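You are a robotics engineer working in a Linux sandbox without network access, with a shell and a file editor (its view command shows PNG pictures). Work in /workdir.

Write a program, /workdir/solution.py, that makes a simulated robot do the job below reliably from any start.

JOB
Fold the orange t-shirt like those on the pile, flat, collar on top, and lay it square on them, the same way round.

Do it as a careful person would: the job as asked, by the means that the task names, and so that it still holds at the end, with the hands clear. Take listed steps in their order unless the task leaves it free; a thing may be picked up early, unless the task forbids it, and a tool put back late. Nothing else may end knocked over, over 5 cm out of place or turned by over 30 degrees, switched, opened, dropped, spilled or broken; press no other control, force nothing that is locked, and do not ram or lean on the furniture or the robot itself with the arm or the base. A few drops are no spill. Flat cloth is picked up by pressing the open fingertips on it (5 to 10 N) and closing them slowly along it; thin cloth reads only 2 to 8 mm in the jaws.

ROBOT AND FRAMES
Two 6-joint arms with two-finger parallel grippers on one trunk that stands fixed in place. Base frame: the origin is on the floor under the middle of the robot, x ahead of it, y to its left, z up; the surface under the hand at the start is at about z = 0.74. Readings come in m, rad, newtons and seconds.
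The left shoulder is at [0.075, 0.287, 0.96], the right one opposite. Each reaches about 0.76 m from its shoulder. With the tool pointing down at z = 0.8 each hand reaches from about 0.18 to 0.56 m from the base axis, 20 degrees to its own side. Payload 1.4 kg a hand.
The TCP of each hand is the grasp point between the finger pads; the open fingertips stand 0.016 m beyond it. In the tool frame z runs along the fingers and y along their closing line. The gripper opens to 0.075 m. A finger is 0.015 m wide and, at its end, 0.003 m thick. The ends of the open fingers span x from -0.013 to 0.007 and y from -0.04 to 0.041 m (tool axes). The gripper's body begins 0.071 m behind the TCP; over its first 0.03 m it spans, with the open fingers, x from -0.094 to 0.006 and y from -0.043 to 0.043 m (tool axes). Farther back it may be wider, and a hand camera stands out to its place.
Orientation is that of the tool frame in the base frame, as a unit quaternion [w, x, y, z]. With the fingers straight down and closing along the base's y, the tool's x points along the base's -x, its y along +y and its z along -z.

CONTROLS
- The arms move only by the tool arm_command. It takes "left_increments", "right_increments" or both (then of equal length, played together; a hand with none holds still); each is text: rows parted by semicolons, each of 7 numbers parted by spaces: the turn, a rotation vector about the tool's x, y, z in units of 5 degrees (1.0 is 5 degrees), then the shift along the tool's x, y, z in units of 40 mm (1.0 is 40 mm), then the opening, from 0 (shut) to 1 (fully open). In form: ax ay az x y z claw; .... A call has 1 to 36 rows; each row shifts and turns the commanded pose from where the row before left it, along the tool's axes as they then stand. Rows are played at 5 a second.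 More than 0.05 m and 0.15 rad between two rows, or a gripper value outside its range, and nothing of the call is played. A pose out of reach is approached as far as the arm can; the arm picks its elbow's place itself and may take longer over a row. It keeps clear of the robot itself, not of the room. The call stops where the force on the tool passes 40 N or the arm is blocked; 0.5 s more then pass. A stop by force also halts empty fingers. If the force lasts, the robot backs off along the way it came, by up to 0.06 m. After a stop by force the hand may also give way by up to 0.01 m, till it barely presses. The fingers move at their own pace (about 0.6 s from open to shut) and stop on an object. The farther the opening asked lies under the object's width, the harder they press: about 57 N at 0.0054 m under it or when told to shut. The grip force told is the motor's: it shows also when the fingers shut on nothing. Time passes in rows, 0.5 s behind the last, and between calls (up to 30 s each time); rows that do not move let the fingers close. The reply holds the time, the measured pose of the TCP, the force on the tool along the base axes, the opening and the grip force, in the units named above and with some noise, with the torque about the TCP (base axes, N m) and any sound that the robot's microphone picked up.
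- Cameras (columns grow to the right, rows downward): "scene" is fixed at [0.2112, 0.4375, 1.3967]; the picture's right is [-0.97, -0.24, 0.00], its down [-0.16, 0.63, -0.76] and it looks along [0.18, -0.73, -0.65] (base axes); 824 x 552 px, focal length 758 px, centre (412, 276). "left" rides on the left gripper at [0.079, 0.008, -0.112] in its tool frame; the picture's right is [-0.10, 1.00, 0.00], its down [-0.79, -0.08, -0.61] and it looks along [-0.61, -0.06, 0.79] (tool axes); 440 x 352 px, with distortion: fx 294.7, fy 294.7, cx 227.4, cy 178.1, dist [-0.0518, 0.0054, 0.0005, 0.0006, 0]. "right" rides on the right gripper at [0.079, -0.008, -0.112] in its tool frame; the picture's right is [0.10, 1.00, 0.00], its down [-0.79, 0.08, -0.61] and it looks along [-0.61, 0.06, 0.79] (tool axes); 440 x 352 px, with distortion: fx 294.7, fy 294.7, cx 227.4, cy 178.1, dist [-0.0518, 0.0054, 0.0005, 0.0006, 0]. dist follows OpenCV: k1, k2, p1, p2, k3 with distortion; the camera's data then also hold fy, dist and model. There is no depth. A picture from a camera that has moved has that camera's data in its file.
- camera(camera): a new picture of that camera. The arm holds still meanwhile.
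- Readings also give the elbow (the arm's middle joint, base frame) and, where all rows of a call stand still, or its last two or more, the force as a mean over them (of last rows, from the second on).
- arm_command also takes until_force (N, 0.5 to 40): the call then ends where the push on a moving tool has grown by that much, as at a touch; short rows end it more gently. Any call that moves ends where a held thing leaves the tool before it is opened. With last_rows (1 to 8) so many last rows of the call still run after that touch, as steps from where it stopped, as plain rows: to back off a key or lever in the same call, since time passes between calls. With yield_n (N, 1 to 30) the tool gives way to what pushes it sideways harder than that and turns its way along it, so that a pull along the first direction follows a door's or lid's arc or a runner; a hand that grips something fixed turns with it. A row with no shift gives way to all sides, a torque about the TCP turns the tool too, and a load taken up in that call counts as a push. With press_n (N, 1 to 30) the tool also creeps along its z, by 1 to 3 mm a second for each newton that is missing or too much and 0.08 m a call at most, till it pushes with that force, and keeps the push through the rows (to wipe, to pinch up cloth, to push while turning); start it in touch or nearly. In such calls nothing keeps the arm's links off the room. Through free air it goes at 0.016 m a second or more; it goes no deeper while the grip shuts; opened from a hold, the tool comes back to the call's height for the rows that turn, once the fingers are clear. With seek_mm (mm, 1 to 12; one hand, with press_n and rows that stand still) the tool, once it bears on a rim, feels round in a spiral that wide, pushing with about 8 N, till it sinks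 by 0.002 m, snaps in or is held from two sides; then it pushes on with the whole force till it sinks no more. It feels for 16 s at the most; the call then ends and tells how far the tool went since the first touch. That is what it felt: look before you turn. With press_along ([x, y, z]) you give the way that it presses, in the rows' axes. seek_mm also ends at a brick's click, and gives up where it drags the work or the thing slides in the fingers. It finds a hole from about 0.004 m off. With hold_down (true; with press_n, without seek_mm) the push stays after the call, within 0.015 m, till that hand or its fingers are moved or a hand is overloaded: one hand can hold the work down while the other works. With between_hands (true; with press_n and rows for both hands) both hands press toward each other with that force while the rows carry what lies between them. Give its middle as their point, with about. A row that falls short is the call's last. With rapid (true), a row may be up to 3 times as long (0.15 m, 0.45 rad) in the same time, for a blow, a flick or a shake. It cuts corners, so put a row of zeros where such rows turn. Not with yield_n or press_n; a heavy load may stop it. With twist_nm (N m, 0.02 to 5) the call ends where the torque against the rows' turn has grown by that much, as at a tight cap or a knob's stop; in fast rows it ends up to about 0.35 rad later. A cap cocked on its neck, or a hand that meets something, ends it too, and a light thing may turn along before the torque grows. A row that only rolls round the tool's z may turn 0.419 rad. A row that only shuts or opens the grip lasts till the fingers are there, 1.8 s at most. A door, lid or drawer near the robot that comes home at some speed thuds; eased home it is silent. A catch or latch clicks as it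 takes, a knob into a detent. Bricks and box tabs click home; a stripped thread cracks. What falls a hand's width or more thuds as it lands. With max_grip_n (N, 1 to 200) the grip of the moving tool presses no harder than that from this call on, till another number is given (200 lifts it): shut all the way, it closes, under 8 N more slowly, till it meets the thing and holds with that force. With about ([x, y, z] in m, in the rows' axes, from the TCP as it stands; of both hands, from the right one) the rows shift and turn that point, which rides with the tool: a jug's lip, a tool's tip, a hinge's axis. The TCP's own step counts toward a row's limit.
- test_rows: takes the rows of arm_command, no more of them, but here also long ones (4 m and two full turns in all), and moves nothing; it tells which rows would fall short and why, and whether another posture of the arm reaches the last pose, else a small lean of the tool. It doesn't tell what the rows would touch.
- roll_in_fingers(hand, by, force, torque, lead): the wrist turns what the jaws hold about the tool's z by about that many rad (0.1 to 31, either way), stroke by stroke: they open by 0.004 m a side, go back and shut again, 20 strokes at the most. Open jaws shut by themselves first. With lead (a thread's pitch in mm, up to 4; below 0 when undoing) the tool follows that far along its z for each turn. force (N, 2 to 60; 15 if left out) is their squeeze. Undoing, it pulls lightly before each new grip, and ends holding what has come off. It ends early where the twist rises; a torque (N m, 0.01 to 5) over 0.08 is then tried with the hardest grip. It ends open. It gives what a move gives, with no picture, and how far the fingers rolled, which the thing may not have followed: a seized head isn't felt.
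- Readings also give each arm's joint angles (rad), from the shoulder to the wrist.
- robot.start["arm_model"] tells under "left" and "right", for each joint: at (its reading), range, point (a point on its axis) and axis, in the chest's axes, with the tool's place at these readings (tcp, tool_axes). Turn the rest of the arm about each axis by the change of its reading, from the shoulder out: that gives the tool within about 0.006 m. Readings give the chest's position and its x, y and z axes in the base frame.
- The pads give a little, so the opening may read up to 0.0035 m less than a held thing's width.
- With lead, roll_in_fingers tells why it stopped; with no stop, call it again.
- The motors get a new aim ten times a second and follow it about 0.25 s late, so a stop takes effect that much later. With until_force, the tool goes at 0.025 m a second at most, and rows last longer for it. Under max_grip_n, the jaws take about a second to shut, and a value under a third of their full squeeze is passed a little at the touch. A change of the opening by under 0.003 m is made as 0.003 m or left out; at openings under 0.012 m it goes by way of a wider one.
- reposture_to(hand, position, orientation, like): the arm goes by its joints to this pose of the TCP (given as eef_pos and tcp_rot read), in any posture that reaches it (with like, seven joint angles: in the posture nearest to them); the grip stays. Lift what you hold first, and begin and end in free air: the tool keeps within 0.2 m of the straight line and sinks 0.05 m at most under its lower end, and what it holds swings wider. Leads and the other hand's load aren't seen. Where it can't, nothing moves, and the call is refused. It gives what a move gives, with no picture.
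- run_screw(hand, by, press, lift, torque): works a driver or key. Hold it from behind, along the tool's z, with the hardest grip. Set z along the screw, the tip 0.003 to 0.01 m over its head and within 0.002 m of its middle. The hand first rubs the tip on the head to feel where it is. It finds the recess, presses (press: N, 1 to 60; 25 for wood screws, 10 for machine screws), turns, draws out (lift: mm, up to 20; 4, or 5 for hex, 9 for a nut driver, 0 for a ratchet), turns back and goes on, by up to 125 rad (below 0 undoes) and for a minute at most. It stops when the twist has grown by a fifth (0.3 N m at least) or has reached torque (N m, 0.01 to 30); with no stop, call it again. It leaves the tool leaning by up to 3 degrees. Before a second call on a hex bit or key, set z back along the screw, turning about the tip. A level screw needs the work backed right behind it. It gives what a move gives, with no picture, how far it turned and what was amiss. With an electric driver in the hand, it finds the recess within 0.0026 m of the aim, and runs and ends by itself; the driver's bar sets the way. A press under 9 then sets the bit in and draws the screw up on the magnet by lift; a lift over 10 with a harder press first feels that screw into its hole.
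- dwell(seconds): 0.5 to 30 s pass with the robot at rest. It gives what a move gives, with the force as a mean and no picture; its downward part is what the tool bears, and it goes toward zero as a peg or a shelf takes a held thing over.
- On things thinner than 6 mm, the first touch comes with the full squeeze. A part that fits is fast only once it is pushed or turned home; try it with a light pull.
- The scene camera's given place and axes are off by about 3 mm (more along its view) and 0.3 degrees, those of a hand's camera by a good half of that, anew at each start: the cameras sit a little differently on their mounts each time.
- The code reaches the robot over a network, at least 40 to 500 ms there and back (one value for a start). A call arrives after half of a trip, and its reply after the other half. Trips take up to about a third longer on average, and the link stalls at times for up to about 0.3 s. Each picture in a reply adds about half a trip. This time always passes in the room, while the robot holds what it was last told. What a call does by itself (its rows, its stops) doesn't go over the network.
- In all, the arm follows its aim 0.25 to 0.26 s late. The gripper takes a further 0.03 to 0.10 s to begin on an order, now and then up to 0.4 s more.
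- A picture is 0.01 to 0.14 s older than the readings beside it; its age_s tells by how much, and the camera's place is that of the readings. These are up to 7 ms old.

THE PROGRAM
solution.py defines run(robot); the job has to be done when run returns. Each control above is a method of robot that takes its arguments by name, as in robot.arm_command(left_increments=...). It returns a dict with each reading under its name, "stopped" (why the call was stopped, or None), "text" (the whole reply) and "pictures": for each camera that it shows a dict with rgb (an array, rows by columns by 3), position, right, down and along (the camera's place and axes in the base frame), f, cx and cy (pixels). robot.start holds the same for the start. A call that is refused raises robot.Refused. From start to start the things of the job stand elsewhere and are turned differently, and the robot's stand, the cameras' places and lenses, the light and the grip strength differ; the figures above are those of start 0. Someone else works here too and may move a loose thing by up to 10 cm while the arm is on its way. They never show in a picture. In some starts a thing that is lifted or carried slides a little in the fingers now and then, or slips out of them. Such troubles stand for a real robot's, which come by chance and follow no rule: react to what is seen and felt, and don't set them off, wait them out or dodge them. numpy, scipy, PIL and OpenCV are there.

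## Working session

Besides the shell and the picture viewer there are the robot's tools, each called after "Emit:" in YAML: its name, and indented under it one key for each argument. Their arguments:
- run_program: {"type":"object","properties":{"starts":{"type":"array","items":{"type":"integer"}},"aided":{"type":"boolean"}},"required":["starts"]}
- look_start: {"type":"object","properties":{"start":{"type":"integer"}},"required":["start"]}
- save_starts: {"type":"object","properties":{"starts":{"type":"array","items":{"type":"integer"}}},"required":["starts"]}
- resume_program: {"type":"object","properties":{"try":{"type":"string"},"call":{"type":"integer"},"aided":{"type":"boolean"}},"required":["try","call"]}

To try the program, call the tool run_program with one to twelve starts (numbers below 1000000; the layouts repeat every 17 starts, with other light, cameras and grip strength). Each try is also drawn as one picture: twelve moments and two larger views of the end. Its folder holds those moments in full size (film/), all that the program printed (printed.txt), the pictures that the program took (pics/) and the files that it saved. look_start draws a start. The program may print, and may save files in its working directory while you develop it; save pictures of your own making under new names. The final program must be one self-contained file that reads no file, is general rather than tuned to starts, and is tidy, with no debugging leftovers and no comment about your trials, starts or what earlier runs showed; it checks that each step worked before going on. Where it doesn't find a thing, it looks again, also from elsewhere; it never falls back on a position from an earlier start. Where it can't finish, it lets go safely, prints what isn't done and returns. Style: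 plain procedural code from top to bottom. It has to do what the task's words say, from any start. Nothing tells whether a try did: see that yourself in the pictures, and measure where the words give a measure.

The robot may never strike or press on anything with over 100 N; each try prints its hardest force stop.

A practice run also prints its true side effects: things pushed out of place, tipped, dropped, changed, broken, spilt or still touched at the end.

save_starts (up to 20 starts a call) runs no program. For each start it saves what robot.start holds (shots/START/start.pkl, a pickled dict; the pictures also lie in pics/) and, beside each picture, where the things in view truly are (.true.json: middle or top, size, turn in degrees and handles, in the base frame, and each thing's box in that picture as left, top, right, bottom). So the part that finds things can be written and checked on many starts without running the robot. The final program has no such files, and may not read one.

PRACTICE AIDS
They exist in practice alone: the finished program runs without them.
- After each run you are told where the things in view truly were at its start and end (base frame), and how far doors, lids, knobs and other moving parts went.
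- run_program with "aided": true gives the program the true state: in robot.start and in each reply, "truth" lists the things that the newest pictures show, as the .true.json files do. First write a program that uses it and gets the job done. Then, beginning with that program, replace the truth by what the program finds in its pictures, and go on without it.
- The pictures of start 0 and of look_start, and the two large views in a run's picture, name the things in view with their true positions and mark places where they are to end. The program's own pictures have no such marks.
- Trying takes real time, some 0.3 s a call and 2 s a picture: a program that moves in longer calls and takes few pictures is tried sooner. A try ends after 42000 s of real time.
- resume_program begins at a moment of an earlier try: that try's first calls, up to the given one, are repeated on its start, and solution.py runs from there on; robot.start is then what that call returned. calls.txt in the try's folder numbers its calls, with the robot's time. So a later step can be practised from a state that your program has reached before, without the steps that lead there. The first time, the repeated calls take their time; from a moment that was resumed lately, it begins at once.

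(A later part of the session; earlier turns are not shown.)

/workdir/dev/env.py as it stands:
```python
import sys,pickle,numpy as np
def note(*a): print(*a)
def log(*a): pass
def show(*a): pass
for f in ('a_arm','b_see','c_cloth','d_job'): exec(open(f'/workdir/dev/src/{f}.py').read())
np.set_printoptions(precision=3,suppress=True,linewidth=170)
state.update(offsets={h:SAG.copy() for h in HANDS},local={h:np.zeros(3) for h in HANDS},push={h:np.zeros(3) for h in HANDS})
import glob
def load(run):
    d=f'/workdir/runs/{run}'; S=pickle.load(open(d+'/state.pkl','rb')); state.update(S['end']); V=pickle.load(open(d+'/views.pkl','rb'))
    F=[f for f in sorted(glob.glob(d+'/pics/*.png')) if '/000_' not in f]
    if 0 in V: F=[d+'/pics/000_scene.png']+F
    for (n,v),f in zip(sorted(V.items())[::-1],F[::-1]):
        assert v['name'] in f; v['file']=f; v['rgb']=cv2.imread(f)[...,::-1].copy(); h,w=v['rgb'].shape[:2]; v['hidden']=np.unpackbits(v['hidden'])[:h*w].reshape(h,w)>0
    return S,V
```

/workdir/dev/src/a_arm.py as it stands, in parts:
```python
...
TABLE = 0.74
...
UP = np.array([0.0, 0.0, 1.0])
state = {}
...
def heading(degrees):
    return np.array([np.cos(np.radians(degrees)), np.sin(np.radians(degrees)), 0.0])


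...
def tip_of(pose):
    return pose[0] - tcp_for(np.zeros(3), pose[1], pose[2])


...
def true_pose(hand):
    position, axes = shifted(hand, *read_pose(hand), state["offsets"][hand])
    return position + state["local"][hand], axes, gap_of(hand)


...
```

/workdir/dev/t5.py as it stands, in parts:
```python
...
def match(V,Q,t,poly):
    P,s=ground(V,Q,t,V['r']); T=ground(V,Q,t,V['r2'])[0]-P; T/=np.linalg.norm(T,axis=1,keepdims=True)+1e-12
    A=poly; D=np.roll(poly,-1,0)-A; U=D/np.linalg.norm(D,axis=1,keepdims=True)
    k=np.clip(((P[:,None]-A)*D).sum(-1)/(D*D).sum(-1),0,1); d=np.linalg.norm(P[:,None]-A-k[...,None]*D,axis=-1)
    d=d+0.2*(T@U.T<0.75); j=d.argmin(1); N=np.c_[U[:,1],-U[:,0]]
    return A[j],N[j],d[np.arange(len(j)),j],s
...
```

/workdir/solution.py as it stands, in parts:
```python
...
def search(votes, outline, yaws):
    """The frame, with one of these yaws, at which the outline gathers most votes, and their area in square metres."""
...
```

View /tmp/m.png

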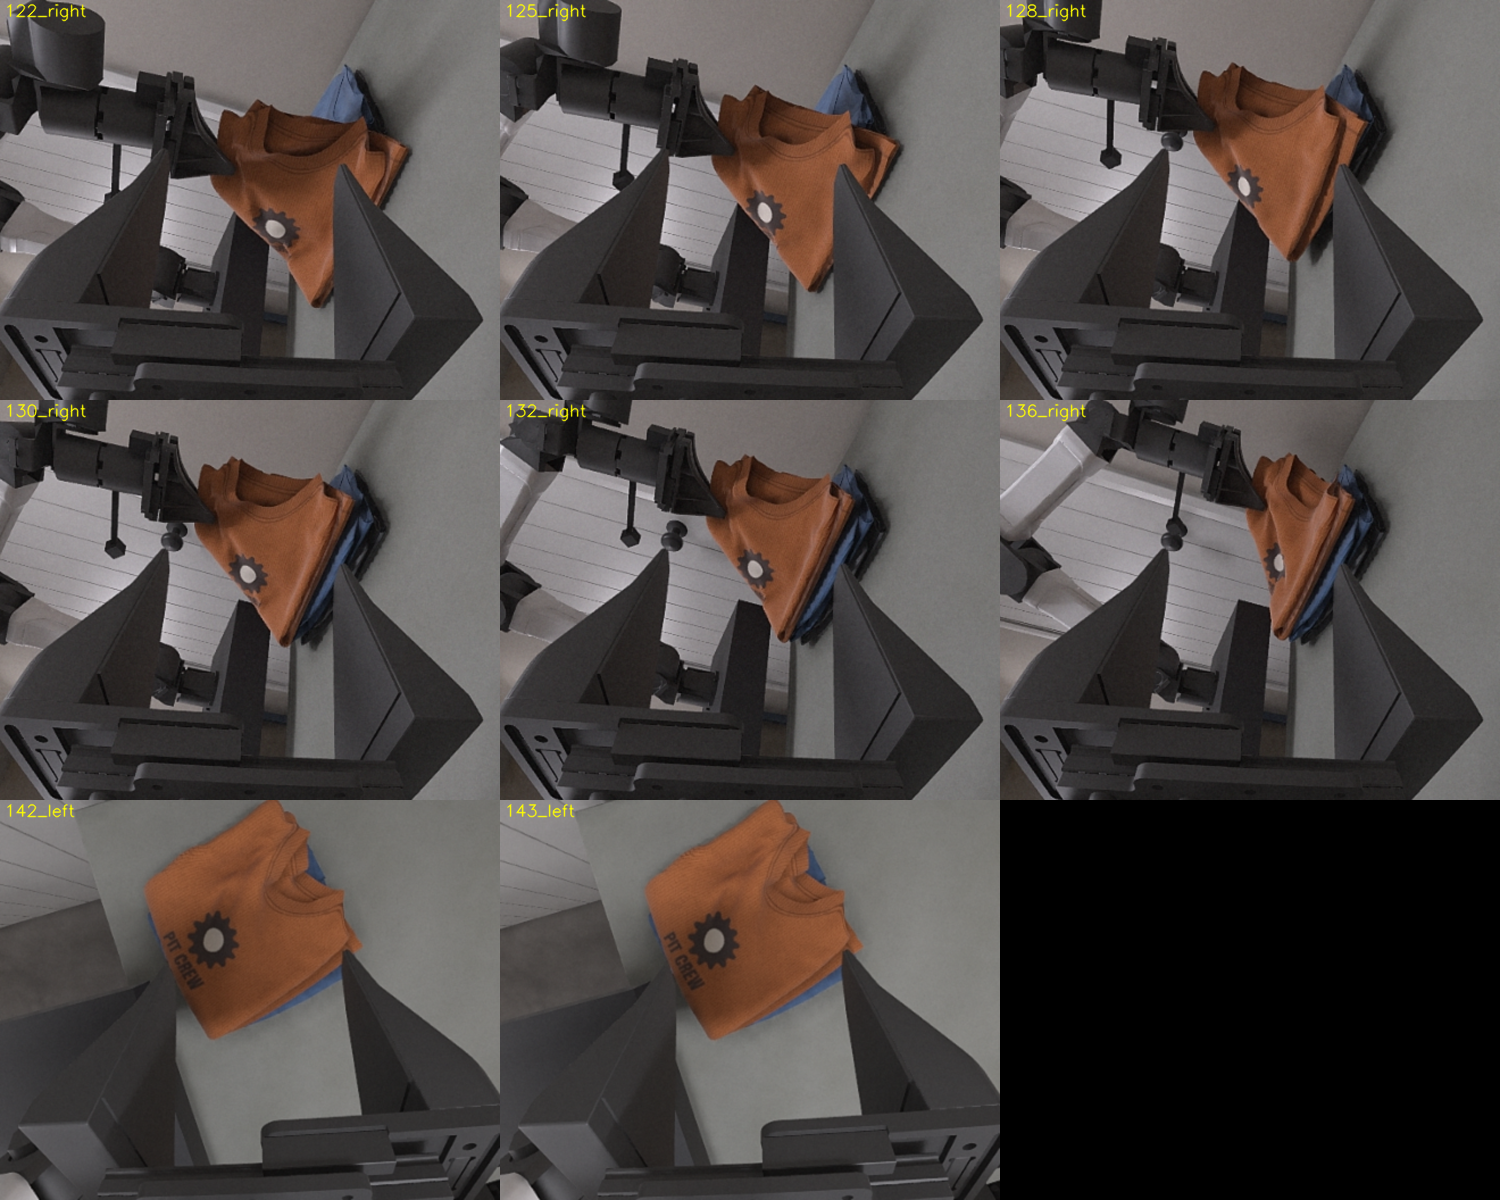

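```bash
cd /workdir/runs; for r in 061_start*; do echo "== $r"; grep -n "draw_on_pile" $r/log.txt | grep -E "pinch<|draw_on_pile<" | grep -E "^[0-9]+:\[[0-9]+\] pinch" | head -3 | cut -d' ' -f1,5-; grep -E "off gap" $r/log.txt | tr '\n' ' '; echo; done 2>&1 | cut -c1-170; grep -A12 "TELL start" 061_start33/log.txt | head -20 | cut -c1-200
```

```text
== 061_start21
181:[114] n=3 l tip=[0.464 0.342 0.743] err=[-8.  0.  7.] F=[-2.  2. 15.] gap=0.0748 gf=0
183:[115] n=9 l tip=[0.464 0.311 0.744] err=[-7.  6.  8.] F=[-2.  3. 16.] gap=0.0073 gf=24
## off gap 0.0069 
== 061_start22
155:[91] n=3 l tip=[0.382 0.2   0.744] err=[-6.  2.  9.] F=[ 1.  5. 17.] gap=0.0742 gf=0
157:[92] n=9 l tip=[0.385 0.169 0.745] err=[-8.  8.  9.] F=[-0.  3. 15.] gap=0.0049 gf=57
180:[105] n=4 l tip=[0.399 0.189 0.744] err=[-5.  1. 10.] F=[-1.  3. 17.] gap=0.0746 gf=0
## off gap 0.0048 ## off gap 0.0064 
== 061_start33
155:[91] n=4 l tip=[0.364 0.133 0.745] err=[-6.  2. 11.] F=[ 1.  4. 19.] gap=0.0745 gf=0
157:[92] n=9 l tip=[0.357 0.1   0.746] err=[-5.  5.  9.] F=[ 2.  2. 16.] gap=0.0046 gf=54
180:[105] n=4 l tip=[0.362 0.124 0.744] err=[-7.  2. 11.] F=[ 1.  4. 20.] gap=0.0745 gf=0
## off gap 0.0046 ## off gap 0.0061 
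== 061_start34
153:[90] n=3 l tip=[0.408 0.143 0.745] err=[-5.  5.  8.] F=[ 1.  3. 15.] gap=0.0742 gf=0
155:[91] n=9 l tip=[0.4   0.112 0.745] err=[-5. 10.  9.] F=[-1.  4. 17.] gap=0.0069 gf=22
## off gap 0.0066 
== 061_start35
200:[123] n=3 l tip=[0.4   0.181 0.744] err=[-9.  2.  8.] F=[ 2.  4. 22.] gap=0.0745 gf=0
202:[124] n=9 l tip=[0.396 0.151 0.745] err=[-8.  9.  7.] F=[ 2.  3. 20.] gap=0.0085 gf=15
## off gap 0.0081 
== 061_start36
155:[91] n=3 l tip=[0.492 0.256 0.744] err=[-5. -1.  8.] F=[-2.  1. 10.] gap=0.0747 gf=0
157:[92] n=9 l tip=[0.505 0.227 0.744] err=[-8.  3. 12.] F=[-4.  3. 15.] gap=0.0072 gf=24
## off gap 0.0069 
== 061_start37
192:[121] n=4 l tip=[0.493 0.157 0.743] err=[-7. -2. 11.] F=[-3.  3. 15.] gap=0.0748 gf=0
194:[122] n=9 l tip=[0.488 0.127 0.744] err=[-6.  5. 16.] F=[-1.  3. 21.] gap=0.0072 gf=18
## off gap 0.0063 
== 061_start40
155:[91] n=4 l tip=[0.465 0.192 0.744] err=[-3.  3. 11.] F=[-1.  3. 17.] gap=0.0748 gf=0
157:[92] n=9 l tip=[0.452 0.165 0.743] err=[-1. 10. 12.] F=[ 1.  3. 20.] gap=0.007 gf=19
180:[105] n=3 l tip=[0.47  0.179 0.745] err=[-5.  2.  9.] F=[-1.  1. 13.] gap=0.0746 gf=0
## off gap 0.0049 ## off gap 0.0075 
== 061_start42
153:[90] n=3 l tip=[0.379 0.285 0.742] err=[-7.  1.  7.] F=[-2.  3. 16.] gap=0.0743 gf=0
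155:[91] n=9 l tip=[0.389 0.252 0.744] err=[-8.  5.  7.] F=[-2.  3. 17.] gap=0.0074 gf=21
## off gap 0.007 
== 061_start46
155:[91] n=4 l tip=[0.443 0.285 0.745] err=[-3.  2. 10.] F=[-2.  2. 14.] gap=0.0748 gf=0
157:[92] n=9 l tip=[0.441 0.255 0.744] err=[-3.  8. 11.] F=[ 3.  2. 20.] gap=0.0069 gf=18
## off gap 0.0066 
== 061_start47
170:[103] n=3 l tip=[0.391 0.151 0.744] err=[-6.  4.  9.] F=[ 2.  2. 19.] gap=0.0747 gf=0
172:[104] n=9 l tip=[0.377 0.125 0.746] err=[-3. 10.  7.] F=[ 0.  3. 14.] gap=0.0078 gf=42
## off gap 0.0076 
== 061_start48
172:[102] n=4 l tip=[0.448 0.155 0.745] err=[-4.  1. 15.] F=[-1.  4. 17.] gap=0.0748 gf=0
174:[103] n=9 l tip=[0.442 0.126 0.747] err=[-2.  8. 15.] F=[-2.  4. 15.] gap=0.0067 gf=34
## off gap 0.0067 
TELL start blue [0, 0] 0 [[-103, -376, 24], [133, -386, 4], [138, -197, 2], [-100, -175, 21]] top 0.777
[91] pinch<draw_on_pile<attempt t=216.6 w=1842 n=4 l tip=[0.364 0.133 0.745] err=[-6.  2. 11.] F=[ 1.  4. 19.] gap=0.0745 gf=0
   touch left 3.4 0.004
[92] pinch<draw_on_pile<attempt t=219.3 w=1895 n=9 l tip=[0.357 0.1   0.746] err=[-5.  5.  9.] F=[ 2.  2. 16.] gap=0.0046 gf=54
[93] draw_on_pile<attempt<lay_on_pile t=221.6 w=1941 n=7 l tip=[0.358 0.085 0.822] err=[-0.  0. -1.] F=[ 0.  0. -2.] gap=0.0046 gf=54
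## off gap 0.0046
[94] draw_on_pile<attempt<lay_on_pile t=224.0 w=1980 n=7 l tip=[0.363 0.12  0.758] err=[-3.  0. -0.] F=[ 3. -2. -1.] gap=0.0499 gf=0
[95] let_go<attempt<lay_on_pile t=226.0 w=2007 n=5 l tip=[0.365 0.118 0.787] err=[ 2. -2. -2.] F=[-0. -0. -1.] gap=0.0499 gf=0
[96] let_go<attempt<lay_on_pile t=227.3 w=2007 n=2 l tip=[0.365 0.118 0.846] err=[ 3. -3. -2.] F=[-1.  1. -2.] gap=0.0499 gf=0
[97] travel<park<let_go t=230.0 w=2009 n=9 l tip=[0.308 0.459 0.935] err=[-4. -1.  1.] F=[2. 2. 0.] gap=0.0748 gf=0
[98] travel<look_at<see_folded t=233.4 w=2011 n=12 l tip=[0.236 0.09  1.091] err=[2. 0. 0.] F=[-1.  0. -1.] gap=0.0748 gf=0
[99] look_at<see_folded<lay_on_pile camera {'camera': 'left'} w=2012
## fit folded [0.32  0.046] -12.1 [-0.002 -0.    -0.001] 0.92
--
TELL start blue [0, 0] 0 [[-103, -376, 24], [133, -386, 4], [138, -197, 2], [-91, -174, 14]] top 0.786
[105] pinch<draw_on_pile<attempt t=249.6 w=2037 n=4 l tip=[0.362 0.124 0.744] err=[-7.  2. 11.] F=[ 1.  4. 20.] gap=0.0745 gf=0
   touch left 2.9 0.004
[106] pinch<draw_on_pile<attempt t=252.3 w=2102 n=9 l tip=[0.355 0.092 0.745] err=[-6.  8. 10.] F=[ 0.  3. 19.] gap=0.0064 gf=24
[107] draw_on_pile<attempt<lay_on_pile t=254.6 w=2150 n=7 l tip=[0.356 0.076 0.821] err=[-1.  0. -2.] F=[ 0. -0. -1.] gap=0.0061 gf=20
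## off gap 0.0061
```

```bash
cd /workdir/dev; cat t27.py; cat fin.py; python3 t27.py /tmp/m.png 300 $(ls -d ../runs/061_start*)
```

```text
# t27.py out size run... : every see_folded view, rectified about the staging place
from env import *
import re
out,S=sys.argv[1],int(sys.argv[2]); ims=[]
for d in [k for a in sys.argv[3:] for k in sorted(glob.glob('/workdir/runs/'+a))]:
    run=d.split('/')[-1]; St,V=load(run); T=open(d+'/log.txt').read().split('\n')
    ns=[int(m.group(1)) for l in T for m in [re.match(r"\[(\d+)\] look_at<see_folded",l)] if m]
    for n in ns[:-1]:
        v=V[n]; f=beside(state['pile'],state['table']); h=0.17
        G=placed(np.stack(np.meshgrid(np.linspace(h,-h,S),np.linspace(h,-h,S),indexing='ij'),-1),f)
        pix=project(v,np.concatenate([G,np.full((S,S,1),0.752)],-1),camera_pose(v)).astype('f4'); im=cv2.remap(v['rgb'],pix[...,0],pix[...,1],cv2.INTER_CUBIC)
        im=np.clip(im*(235.0/np.percentile(im,98)),0,255).astype('u1')
        cv2.putText(im,f'{run} {n}',(4,14),0,0.5,(255,255,0),1,cv2.LINE_AA); ims.append(im[...,::-1])
cols=5; rows=[np.hstack(ims[i:i+cols]) for i in range(0,len(ims),cols)]; W=max(r.shape[1] for r in rows)
cv2.imwrite(out,np.vstack([np.pad(r,((0,0),(0,W-r.shape[1]),(0,0))) for r in rows]))
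# fin.py out size runs... : final top views, rectified about the pile, with the true blue (cyan) and grey (white) rectangles
from env import *
import re,glob
out,S=sys.argv[1],int(sys.argv[2]); ims=[]
for d in [k for a in sys.argv[3:] for k in sorted(glob.glob('/workdir/runs/'+a))]:
    run=d.split('/')[-1]; St,V=load(run); state.update(St['end']); T=open(d+'/log.txt').read().split('\n')
    ns=[int(m.group(1)) for l in T for m in [re.match(r"\[(\d+)\] look_at<see_folded",l)] if m]
    if not ns or 'pile' not in state: continue
    v=V[ns[-1]]; f=state['pile']['frame']; h=0.165
    G=placed(np.stack(np.meshgrid(np.linspace(h,-h,S),np.linspace(h,-h,S),indexing='ij'),-1),f)
    pix=project(v,np.concatenate([G,np.full((S,S,1),0.79)],-1),camera_pose(v)).astype('f4'); im=cv2.remap(v['rgb'],pix[...,0],pix[...,1],cv2.INTER_CUBIC)
    im=np.clip(im*(235.0/np.percentile(im,98)),0,255).astype('u1')
    r=np.array([[.122,.1075],[.122,-.1075],[-.122,-.1075],[-.122,.1075]])
    cv2.polylines(im,[np.round((h-r[:,::-1])/2/h*S).astype('i4')],True,(0,255,255),1)
    cv2.putText(im,run,(4,14),0,0.5,(255,255,0),1,cv2.LINE_AA); ims.append(im[...,::-1])
cols=4 if len(ims)>6 else 3
rows=[np.hstack(ims[i:i+cols]) for i in range(0,len(ims),cols)]; W=max(r.shape[1] for r in rows)
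cv2.imwrite(out,np.vstack([np.pad(r,((0,0),(0,W-r.shape[1]),(0,0))) for r in rows]))
```

```bash
cd /workdir/dev; python3 t27.py /tmp/m.png 300 '061_start*'
```

```text
(no output)
```

View /tmp/m.png

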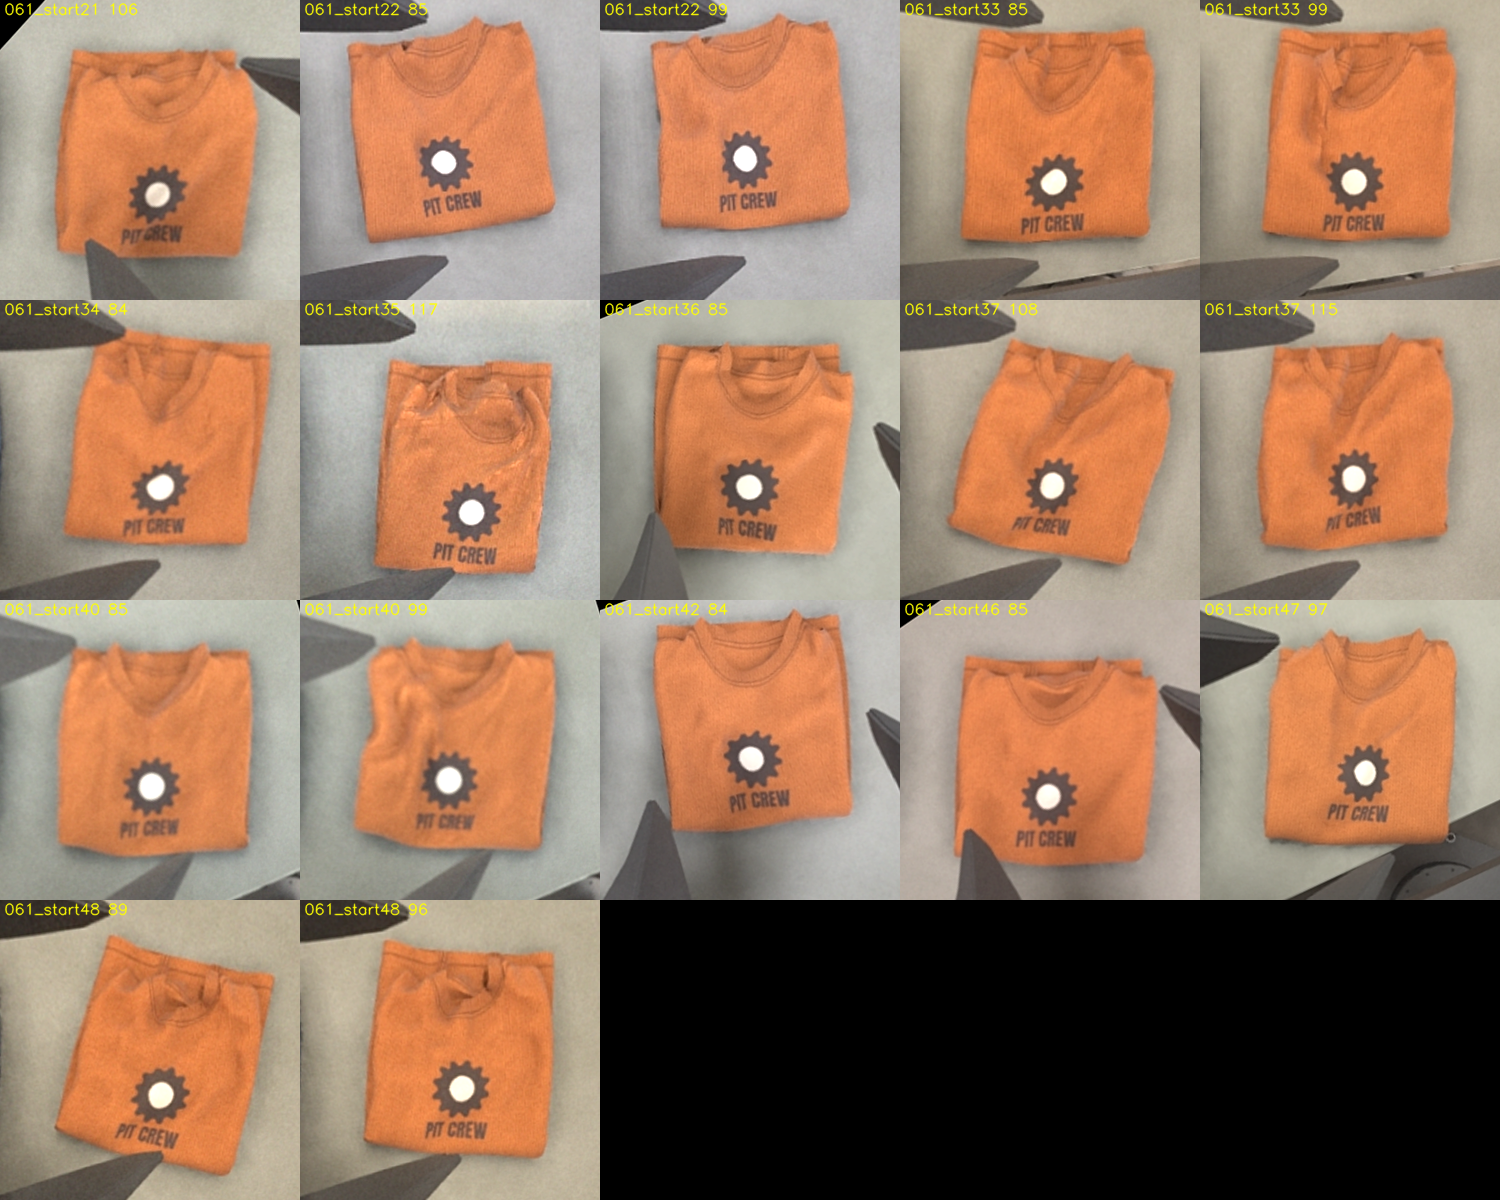

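```bash
cd /workdir/dev; cat env.py | head -30; cat > t28.py <<'E'
# draw pinch statistics
from env import *
import re,glob,os
for d in sorted(glob.glob('/workdir/runs/0[3-6]*')):
    if not os.path.exists(d+'/log.txt'): continue
    T=open(d+'/log.txt').read().split('\n'); src=open(d+'/solution.py').read()
    m=re.findall(r'held = np.array\(\[(\S+), shirt\["outline"\]\[1, 1\] - (\S+?)[\] ]',src); g=re.findall(r'grasp = plan_pinches\(\{"left".*?\}, (.*?)\)\["left"\]',src)
    out=[]
    for i,l in enumerate(T):
        if re.match(r'\[\d+\] pinch<(draw_on_pile|attempt<lay|$)',l) or re.match(r'\[\d+\] pinch ',l):
            if ' n=9 ' in l or ' n=8 ' in l or ' n=10 ' in l:
                gp=re.search(r'gap=(\S+) gf=(\d+)',l); F=re.search(r'F=\[(.*?)\]',l).group(1).split()[-1]
                g2=re.search(r'gap=(\S+)',T[i+1]); ln=[re.search(r'lean (\S+) tilt (\S+)',k) for k in T[max(0,i-25):i] if k.startswith('   pinch left')]
                out.append(f"{float(gp.group(1))*1e3:.1f}/{gp.group(2)}>{float(g2.group(1))*1e3 if g2 else 0:.1f} F{F} {ln[-1].groups() if ln else ''}")
    if out: print(d.split('/')[-1], m[-1:] , g[-1:], out)
E
python3 t28.py | tr -d "'" | cut -c1-150
```

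```text
import sys,pickle,numpy as np
def note(*a): print(*a)
def log(*a): pass
def show(*a): pass
for f in ('a_arm','b_see','c_cloth','d_job'): exec(open(f'/workdir/dev/src/{f}.py').read())
np.set_printoptions(precision=3,suppress=True,linewidth=170)
state.update(offsets={h:SAG.copy() for h in HANDS},local={h:np.zeros(3) for h in HANDS},push={h:np.zeros(3) for h in HANDS})
import glob
def load(run):
    d=f'/workdir/runs/{run}'; S=pickle.load(open(d+'/state.pkl','rb')); state.update(S['end']); V=pickle.load(open(d+'/views.pkl','rb'))
    F=[f for f in sorted(glob.glob(d+'/pics/*.png')) if '/000_' not in f]
    if 0 in V: F=[d+'/pics/000_scene.png']+F
    for (n,v),f in zip(sorted(V.items())[::-1],F[::-1]):
        assert v['name'] in f; v['file']=f; v['rgb']=cv2.imread(f)[...,::-1].copy(); h,w=v['rgb'].shape[:2]; v['hidden']=np.unpackbits(v['hidden'])[:h*w].reshape(h,w)>0
    return S,V
031_start13 [] [0.07] ["7.5/23>7.0 F19. (0.0, 0.0)"]
031_start14 [] [0.07] ["8.7/35>8.5 F24. (-0.0, 0.0)"]
031_start4 [] [0.07] ["7.0/27>6.5 F15. (-0.0, 0.0)"]
035_start14 [] [0.07] ["6.2/28>6.2 F15. (-0.0, 0.0)"]
041_start0 [(0.02, 0.044)] [0.07] ["6.3/34>5.3 F31. (-5.0, 0.0)"]
041_start13 [(0.02, 0.044)] [0.07] ["5.3/51>5.0 F24. (-5.0, 0.0)"]
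041_start2 [(0.02, 0.044)] [0.07] ["6.9/26>6.8 F12. (-5.0, 0.0)"]
041_start6 [(0.02, 0.044)] [0.07] ["6.7/32>6.5 F26. (-5.0, -0.0)"]
042_start18 [(0.02, 0.054)] [OPEN] ["8.9/22>8.4 F17. (0.0, 0.0)"]
042_start20 [(0.02, 0.054)] [OPEN] ["4.7/57>4.7 F10. (-0.0, -0.0)"]
042_start21 [(0.02, 0.054)] [OPEN] ["7.3/46>7.1 F14. (-0.0, 0.0)"]
042_start22 [(0.02, 0.054)] [OPEN] ["7.1/22>6.9 F19. (0.0, -0.0)"]
043_start18 [(0.02, 0.054)] [OPEN] ["8.9/23>0.0 F13. (0.0, 0.0)"]
044_start18 [(0.02, 0.05)] [OPEN] ["7.7/32>7.7 F12. (0.0, 0.0)"]
045_start18 [(0.02, 0.05)] [OPEN] ["7.7/31>7.7 F14. (0.0, 0.0)"]
046_start34 [(0.02, 0.05)] [OPEN] ["7.3/17>6.6 F19. (0.0, 0.0)"]
046_start36 [(0.02, 0.05)] [OPEN] ["7.0/33>6.8 F18. (0.0, -0.0)"]
046_start37 [(0.02, 0.05)] [OPEN] ["7.5/18>6.4 F23. (0.0, 0.0)"]
046_start40 [(0.02, 0.05)] [OPEN] ["6.6/22>6.0 F20. (-0.0, 0.0)"]
046_start41 [(0.02, 0.05)] [OPEN] ["6.9/32>6.7 F18. (-0.0, 0.0)"]
046_start43 [(0.02, 0.05)] [OPEN] ["7.9/21>7.3 F21. (-0.0, -4.0)"]
046_start44 [(0.02, 0.05)] [OPEN] ["6.0/15>4.8 F17. (0.0, -0.0)", "6.4/22>6.2 F16. (2.0, -0.0)"]
046_start45 [(0.02, 0.05)] [OPEN] ["7.8/48>7.4 F20. (0.0, 0.0)"]
046_start46 [(0.02, 0.05)] [OPEN] ["7.8/23>7.6 F16. (0.0, 0.0)"]
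046_start47 [(0.02, 0.05)] [OPEN] ["7.1/19>6.4 F19. (0.0, 0.0)"]
046_start49 [(0.02, 0.05)] [OPEN] ["8.2/24>7.9 F23. (-0.0, -7.0)"]
047_start45 [(ALONG, 0.05)] [OPEN] ["7.8/49>7.4 F22. (0.0, 0.0)"]
048_start45 [(ALONG, 0.05)] [OPEN] ["8.1/25>7.8 F21. (0.0, 0.0)"]
049_start45 [(ALONG, 0.05)] [OPEN] ["7.4/49>7.0 F20. (0.0, 0.0)"]
050_start45 [(ALONG, 0.05)] [OPEN] ["7.4/49>7.0 F20. (0.0, 0.0)"]
051_start45 [(ALONG, 0.05)] [OPEN] ["8.9/23>8.5 F20. (0.0, 0.0)"]
052_start45 [(ALONG, 0.05)] [OPEN] ["7.4/49>7.0 F20. (0.0, 0.0)"]
053_start45 [(ALONG, 0.05)] [OPEN] ["7.4/49>7.0 F20. (0.0, 0.0)"]
054_start45 [(ALONG, 0.05)] [OPEN] ["7.4/49>7.4 F21. (0.0, 0.0)"]
055_start45 [(ALONG, 0.05)] [OPEN] ["7.4/49>7.4 F20. (0.0, 0.0)"]
056_start45 [(ALONG, 0.05)] [OPEN] ["7.0/25>6.7 F21. (0.0, 0.0)"]
057_start45 [(ALONG, 0.05)] [OPEN] ["7.8/50>7.4 F21. (0.0, 0.0)"]
058_start45 [(ALONG, 0.05)] [OPEN] ["7.8/49>7.0 F21. (0.0, 0.0)"]
059_start21 [(0.02, 0.05)] [OPEN] ["7.3/22>6.9 F17. (0.0, 0.0)"]
059_start22 [(0.02, 0.05)] [OPEN] ["4.5/56>4.3 F15. (0.0, -0.0)", "6.4/16>6.2 F18. (0.0, 0.0)"]
059_start34 [(0.02, 0.05)] [OPEN] ["7.3/19>6.6 F16. (0.0, 0.0)"]
059_start40 [(0.02, 0.05)] [OPEN] ["7.3/22>6.8 F20. (0.0, 0.0)"]
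059_start41 [(0.02, 0.05)] [OPEN] ["6.9/38>6.7 F18. (-0.0, 0.0)"]
059_start43 [(0.02, 0.05)] [OPEN] ["8.0/24>7.3 F22. (-0.0, -4.0)"]
059_start44 [(0.02, 0.05)] [OPEN] ["4.8/53>4.8 F19. (0.0, -0.0)", "9.0/54>8.8 F17. (2.0, 0.0)"]
059_start47 [(0.02, 0.05)] [OPEN] ["7.4/18>6.4 F18. (0.0, 0.0)"]
059_start48 [(0.02, 0.05)] [OPEN] ["8.1/32>7.8 F19. (0.0, 0.0)"]
059_start49 [(0.02, 0.05)] [OPEN] ["7.2/18>7.0 F22. (-0.0, -6.0)"]
060_start49 [(ALONG, 0.05)] [OPEN] ["7.4/21>7.2 F22. (-0.0, -6.0)"]
061_start21 [(0.02, 0.05)] [OPEN] ["7.3/24>6.9 F16. (-0.0, 0.0)"]
061_start22 [(0.02, 0.05)] [OPEN] ["4.9/57>4.8 F15. (0.0, -0.0)", "6.9/23>6.4 F18. (2.0, -0.0)"]
061_start33 [(0.02, 0.05)] [OPEN] ["4.6/54>4.6 F16. (-0.0, 0.0)", "6.4/24>6.1 F19. (2.0, 0.0)"]
061_start34 [(0.02, 0.05)] [OPEN] ["6.9/22>6.6 F17. (0.0, 0.0)"]
061_start35 [(0.02, 0.05)] [OPEN] ["8.5/15>8.1 F20. (0.0, 0.0)"]
061_start36 [(0.02, 0.05)] [OPEN] ["7.2/24>6.9 F15. (0.0, -0.0)"]
061_start37 [(0.02, 0.05)] [OPEN] ["7.2/18>6.3 F21. (-0.0, -0.0)"]
061_start40 [(0.02, 0.05)] [OPEN] ["7.0/19>4.9 F20. (0.0, 0.0)", "7.7/26>7.5 F18. (2.0, -0.0)"]
061_start42 [(0.02, 0.05)] [OPEN] ["7.4/21>7.0 F17. (0.0, -0.0)"]
061_start46 [(0.02, 0.05)] [OPEN] ["6.9/18>6.6 F20. (0.0, 0.0)"]
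061_start47 [(0.02, 0.05)] [OPEN] ["7.8/42>7.6 F14. (0.0, 0.0)"]
061_start48 [(0.02, 0.05)] [OPEN] ["6.7/34>6.7 F15. (-0.0, 0.0)"]
062_start42 [(ALONG, 0.05)] [OPEN] ["7.4/20>7.2 F17. (0.0, -0.0)"]
063_start42 [(ALONG, 0.05)] [OPEN] ["7.4/21>7.0 F16. (0.0, -0.0)"]
064_start42 [(ALONG, 0.05)] [OPEN] ["7.6/21>7.0 F17. (0.0, -0.0)"]
```

```bash
cd /workdir/dev; cat > t29.py <<'E'
# draw pinch: torque and lean at the touch
from env import *
import glob,os,sys
for d in [k for a in sys.argv[1:] for k in sorted(glob.glob('/workdir/runs/'+a))]:
    L=pickle.load(open(d+'/log.pkl','rb')); S=pickle.load(open(d+'/state.pkl','rb'))
    for i,(n,tag,r,c) in enumerate(L):
        if tag.startswith('pinch<draw') and not L[i+1][1].startswith('pinch'):
            state.update(S[n][0]); t=L[i-1][2]; j=i-1
            while L[j][1].startswith('pinch'): j-=1
            h=L[j][2]; state['reply']=t; p,R,g=true_pose('left'); pile=state['pile']['frame']; out=heading(np.degrees(pile[2])+90); ax=np.cross(UP,out)
            lean=np.degrees(np.arcsin(-R[:,2]@out)); state['reply']=r; R2=true_pose('left')[1]
            dF=np.array(t['left_ft_force'])-h['left_ft_force']; dT=np.array(t['left_torque'])-h['left_torque']
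            print(d[-11:], f"gap {r['left_finger_gap']*1e3:.1f}>{L[i+1][2]['left_finger_gap']*1e3:.1f} lean {lean:.1f} {np.degrees(np.arcsin(-R2[:,2]@out)):.1f} dFz {dF[2]:.0f} T {dT@ax:.2f} abs {np.array(t['left_torque'])@ax:.2f} endT {np.array(r['left_torque'])@ax:.2f} Fout {np.array(r['left_ft_force'])@out:.1f} tipz {(tip_of((p,R,g))[2]-TABLE)*1e3:.1f} offs {np.degrees(state['offsets']['left'][3:]).round(1)}")
E
python3 t29.py '042*' '046*' '059*' '061*'
```

```text
Traceback (most recent call last):
  File "/workdir/dev/t29.py", line 12, in <module>
    dF=np.array(t['left_ft_force'])-h['left_ft_force']; dT=np.array(t['left_torque'])-h['left_torque']
                                    ~^^^^^^^^^^^^^^^^^
KeyError: 'left_ft_force'
```

```bash
cd /workdir/dev; sed -i "s/while L\[j\]\[1\].startswith('pinch'): j-=1/while L[j][1].startswith('pinch') or 'left_ft_force' not in L[j][2]: j-=1/" t29.py; python3 t29.py '042*' '046*' '059*' '061*'
```

```text
042_start18 gap 8.9>8.4 lean -0.0 -1.2 dFz 15 T 0.56 abs 0.53 endT 0.05 Fout 4.1 tipz 1.0 offs [ 0.8  1.2 -0. ]
042_start20 gap 4.7>4.7 lean -0.1 -0.9 dFz 12 T 0.43 abs 0.41 endT 0.06 Fout 3.1 tipz 1.0 offs [-0.3  0.7 -4.2]
042_start21 gap 7.3>7.1 lean 0.4 -1.3 dFz 11 T 0.49 abs 0.49 endT 0.07 Fout 3.6 tipz 1.0 offs [1.  0.3 1.2]
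042_start22 gap 7.1>6.9 lean 0.5 -0.0 dFz 16 T 0.65 abs 0.57 endT 0.04 Fout 3.4 tipz 1.0 offs [ 0.2 -0.7  1.2]
046_start34 gap 7.3>6.6 lean -0.5 -1.9 dFz 16 T 0.54 abs 0.53 endT 0.09 Fout 3.8 tipz 1.0 offs [ 0.2  0.9 -2.6]
046_start36 gap 7.0>6.8 lean -0.8 -1.2 dFz 12 T 0.43 abs 0.38 endT 0.09 Fout 4.9 tipz 1.0 offs [ 0.9 -0.6 -0.7]
046_start37 gap 7.5>6.4 lean 0.2 -1.0 dFz 16 T 0.50 abs 0.48 endT 0.06 Fout 2.9 tipz 1.0 offs [-0.3  1.3 -4.3]
046_start40 gap 6.6>6.0 lean 0.2 -1.5 dFz 19 T 0.75 abs 0.71 endT 0.11 Fout 1.6 tipz 1.0 offs [ 1.   0.5 -1.2]
046_start41 gap 6.9>6.7 lean -0.3 -1.5 dFz 12 T 0.48 abs 0.41 endT 0.13 Fout 2.3 tipz 1.0 offs [ 2.3  0.2 -1.2]
046_start43 gap 7.9>7.3 lean -0.2 -0.2 dFz 9 T 0.30 abs 0.29 endT 0.06 Fout 3.9 tipz 1.0 offs [ 2.3 -0.7 -2.5]
046_start44 gap 6.0>4.8 lean -0.2 -1.2 dFz 14 T 0.49 abs 0.47 endT 0.09 Fout 3.1 tipz 1.0 offs [-1.2  0.4 -2. ]
046_start44 gap 6.4>6.2 lean -2.2 -3.4 dFz 16 T 0.57 abs 0.54 endT 0.09 Fout 2.8 tipz 1.0 offs [-1.2  0.4 -2. ]
046_start45 gap 7.8>7.4 lean 0.2 -0.7 dFz 18 T 0.65 abs 0.65 endT 0.14 Fout 2.3 tipz 1.0 offs [-0.2 -1.  -0.4]
046_start46 gap 7.8>7.6 lean -0.0 -1.7 dFz 12 T 0.49 abs 0.47 endT 0.09 Fout 3.1 tipz 1.0 offs [-2.3 -0.6 -0.8]
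046_start47 gap 7.1>6.4 lean -0.4 -0.9 dFz 23 T 0.78 abs 0.77 endT 0.02 Fout 1.9 tipz 1.0 offs [0.2 1.3 2.7]
046_start49 gap 8.2>7.9 lean 0.3 0.8 dFz 14 T 0.51 abs 0.47 endT 0.08 Fout 3.9 tipz 1.0 offs [2.7 1.3 0.9]
059_start21 gap 7.3>6.9 lean 0.5 -0.8 dFz 11 T 0.47 abs 0.44 endT 0.06 Fout 2.8 tipz 1.0 offs [1.1 0.3 1.2]
059_start22 gap 4.5>4.3 lean -0.3 -2.0 dFz 16 T 0.62 abs 0.58 endT 0.04 Fout 3.8 tipz 1.0 offs [ 0.2 -0.7  1.2]
059_start22 gap 6.4>6.2 lean -0.2 -1.7 dFz 14 T 0.57 abs 0.51 endT 0.12 Fout 3.8 tipz 1.0 offs [ 0.2 -0.7  1.2]
059_start34 gap 7.3>6.6 lean -0.5 -2.0 dFz 16 T 0.54 abs 0.52 endT 0.06 Fout 3.2 tipz 1.0 offs [ 0.2  0.9 -2.4]
059_start40 gap 7.3>6.8 lean 0.1 -1.5 dFz 14 T 0.54 abs 0.55 endT 0.06 Fout 2.5 tipz 1.0 offs [ 0.9  0.6 -1.3]
059_start41 gap 6.9>6.7 lean -0.2 -1.3 dFz 13 T 0.58 abs 0.52 endT 0.16 Fout 2.6 tipz 1.0 offs [ 2.2  0.2 -1.1]
059_start43 gap 8.0>7.3 lean -0.3 -0.1 dFz 8 T 0.32 abs 0.30 endT 0.11 Fout 2.1 tipz 1.0 offs [ 2.3 -0.8 -2.5]
059_start44 gap 4.8>4.8 lean 0.2 -1.3 dFz 13 T 0.53 abs 0.50 endT 0.10 Fout 2.5 tipz 1.0 offs [-1.1  0.5 -2. ]
059_start44 gap 9.0>8.8 lean -1.0 -3.4 dFz 8 T 0.37 abs 0.31 endT 0.07 Fout 3.2 tipz 1.0 offs [-1.1  0.5 -2. ]
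059_start47 gap 7.4>6.4 lean -0.1 -1.4 dFz 22 T 0.69 abs 0.69 endT 0.01 Fout 2.8 tipz 1.0 offs [0.2 1.3 2.6]
059_start48 gap 8.1>7.8 lean -0.1 -1.2 dFz 13 T 0.58 abs 0.51 endT 0.14 Fout 2.9 tipz 1.0 offs [-1.3 -1.7  0.9]
059_start49 gap 7.2>7.0 lean 0.1 0.8 dFz 11 T 0.43 abs 0.41 endT 0.11 Fout 3.4 tipz 1.0 offs [2.7 1.3 0.9]
061_start21 gap 7.3>6.9 lean 0.0 -1.6 dFz 14 T 0.52 abs 0.50 endT 0.08 Fout 2.8 tipz 1.0 offs [1.1 0.3 1.2]
061_start22 gap 4.9>4.8 lean -0.2 -1.7 dFz 15 T 0.58 abs 0.56 endT 0.04 Fout 3.3 tipz 1.0 offs [ 0.2 -0.7  1.2]
061_start22 gap 6.9>6.4 lean -2.0 -3.2 dFz 17 T 0.65 abs 0.62 endT 0.12 Fout 1.8 tipz 1.0 offs [ 0.2 -0.7  1.2]
061_start33 gap 4.6>4.6 lean -0.1 -0.9 dFz 18 T 0.65 abs 0.62 endT 0.10 Fout 2.5 tipz 1.0 offs [ 1.8 -0.9  0. ]
061_start33 gap 6.4>6.1 lean -2.3 -3.8 dFz 18 T 0.74 abs 0.69 endT 0.07 Fout 2.9 tipz 1.0 offs [ 1.8 -0.9  0. ]
061_start34 gap 6.9>6.6 lean -0.9 -2.1 dFz 14 T 0.47 abs 0.45 endT 0.06 Fout 3.9 tipz 1.0 offs [ 0.2  0.9 -2.6]
061_start35 gap 8.5>8.1 lean 0.1 -1.8 dFz 21 T 0.71 abs 0.68 endT 0.08 Fout 2.8 tipz 1.0 offs [ 1.7  1.  -0. ]
061_start36 gap 7.2>6.9 lean -0.0 -0.8 dFz 8 T 0.36 abs 0.32 endT 0.05 Fout 4.7 tipz 1.0 offs [ 0.9 -0.6 -0.7]
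061_start37 gap 7.2>6.3 lean 1.0 -0.6 dFz 13 T 0.60 abs 0.52 endT 0.07 Fout 2.8 tipz 1.0 offs [-0.3  1.3 -4.3]
061_start40 gap 7.0>4.9 lean 0.2 -2.3 dFz 15 T 0.57 abs 0.57 endT -0.00 Fout 3.0 tipz 1.0 offs [ 0.9  0.5 -1.3]
061_start40 gap 7.7>7.5 lean -2.1 -4.3 dFz 12 T 0.47 abs 0.46 endT 0.10 Fout 2.8 tipz 1.0 offs [ 0.9  0.5 -1.3]
061_start42 gap 7.4>7.0 lean -0.2 -1.1 dFz 15 T 0.59 abs 0.57 endT 0.07 Fout 3.1 tipz 1.0 offs [ 1.3  0.1 -4.2]
061_start46 gap 6.9>6.6 lean 0.0 -1.3 dFz 14 T 0.52 abs 0.51 endT 0.10 Fout 1.7 tipz 1.0 offs [-2.3 -0.5 -0.8]
061_start47 gap 7.8>7.6 lean 0.1 -2.3 dFz 18 T 0.57 abs 0.57 endT 0.03 Fout 3.1 tipz 1.0 offs [0.2 1.3 2.7]
061_start48 gap 6.7>6.7 lean -0.2 -1.7 dFz 15 T 0.64 abs 0.59 endT 0.11 Fout 3.3 tipz 1.0 offs [-1.3 -1.7  0.8]
```

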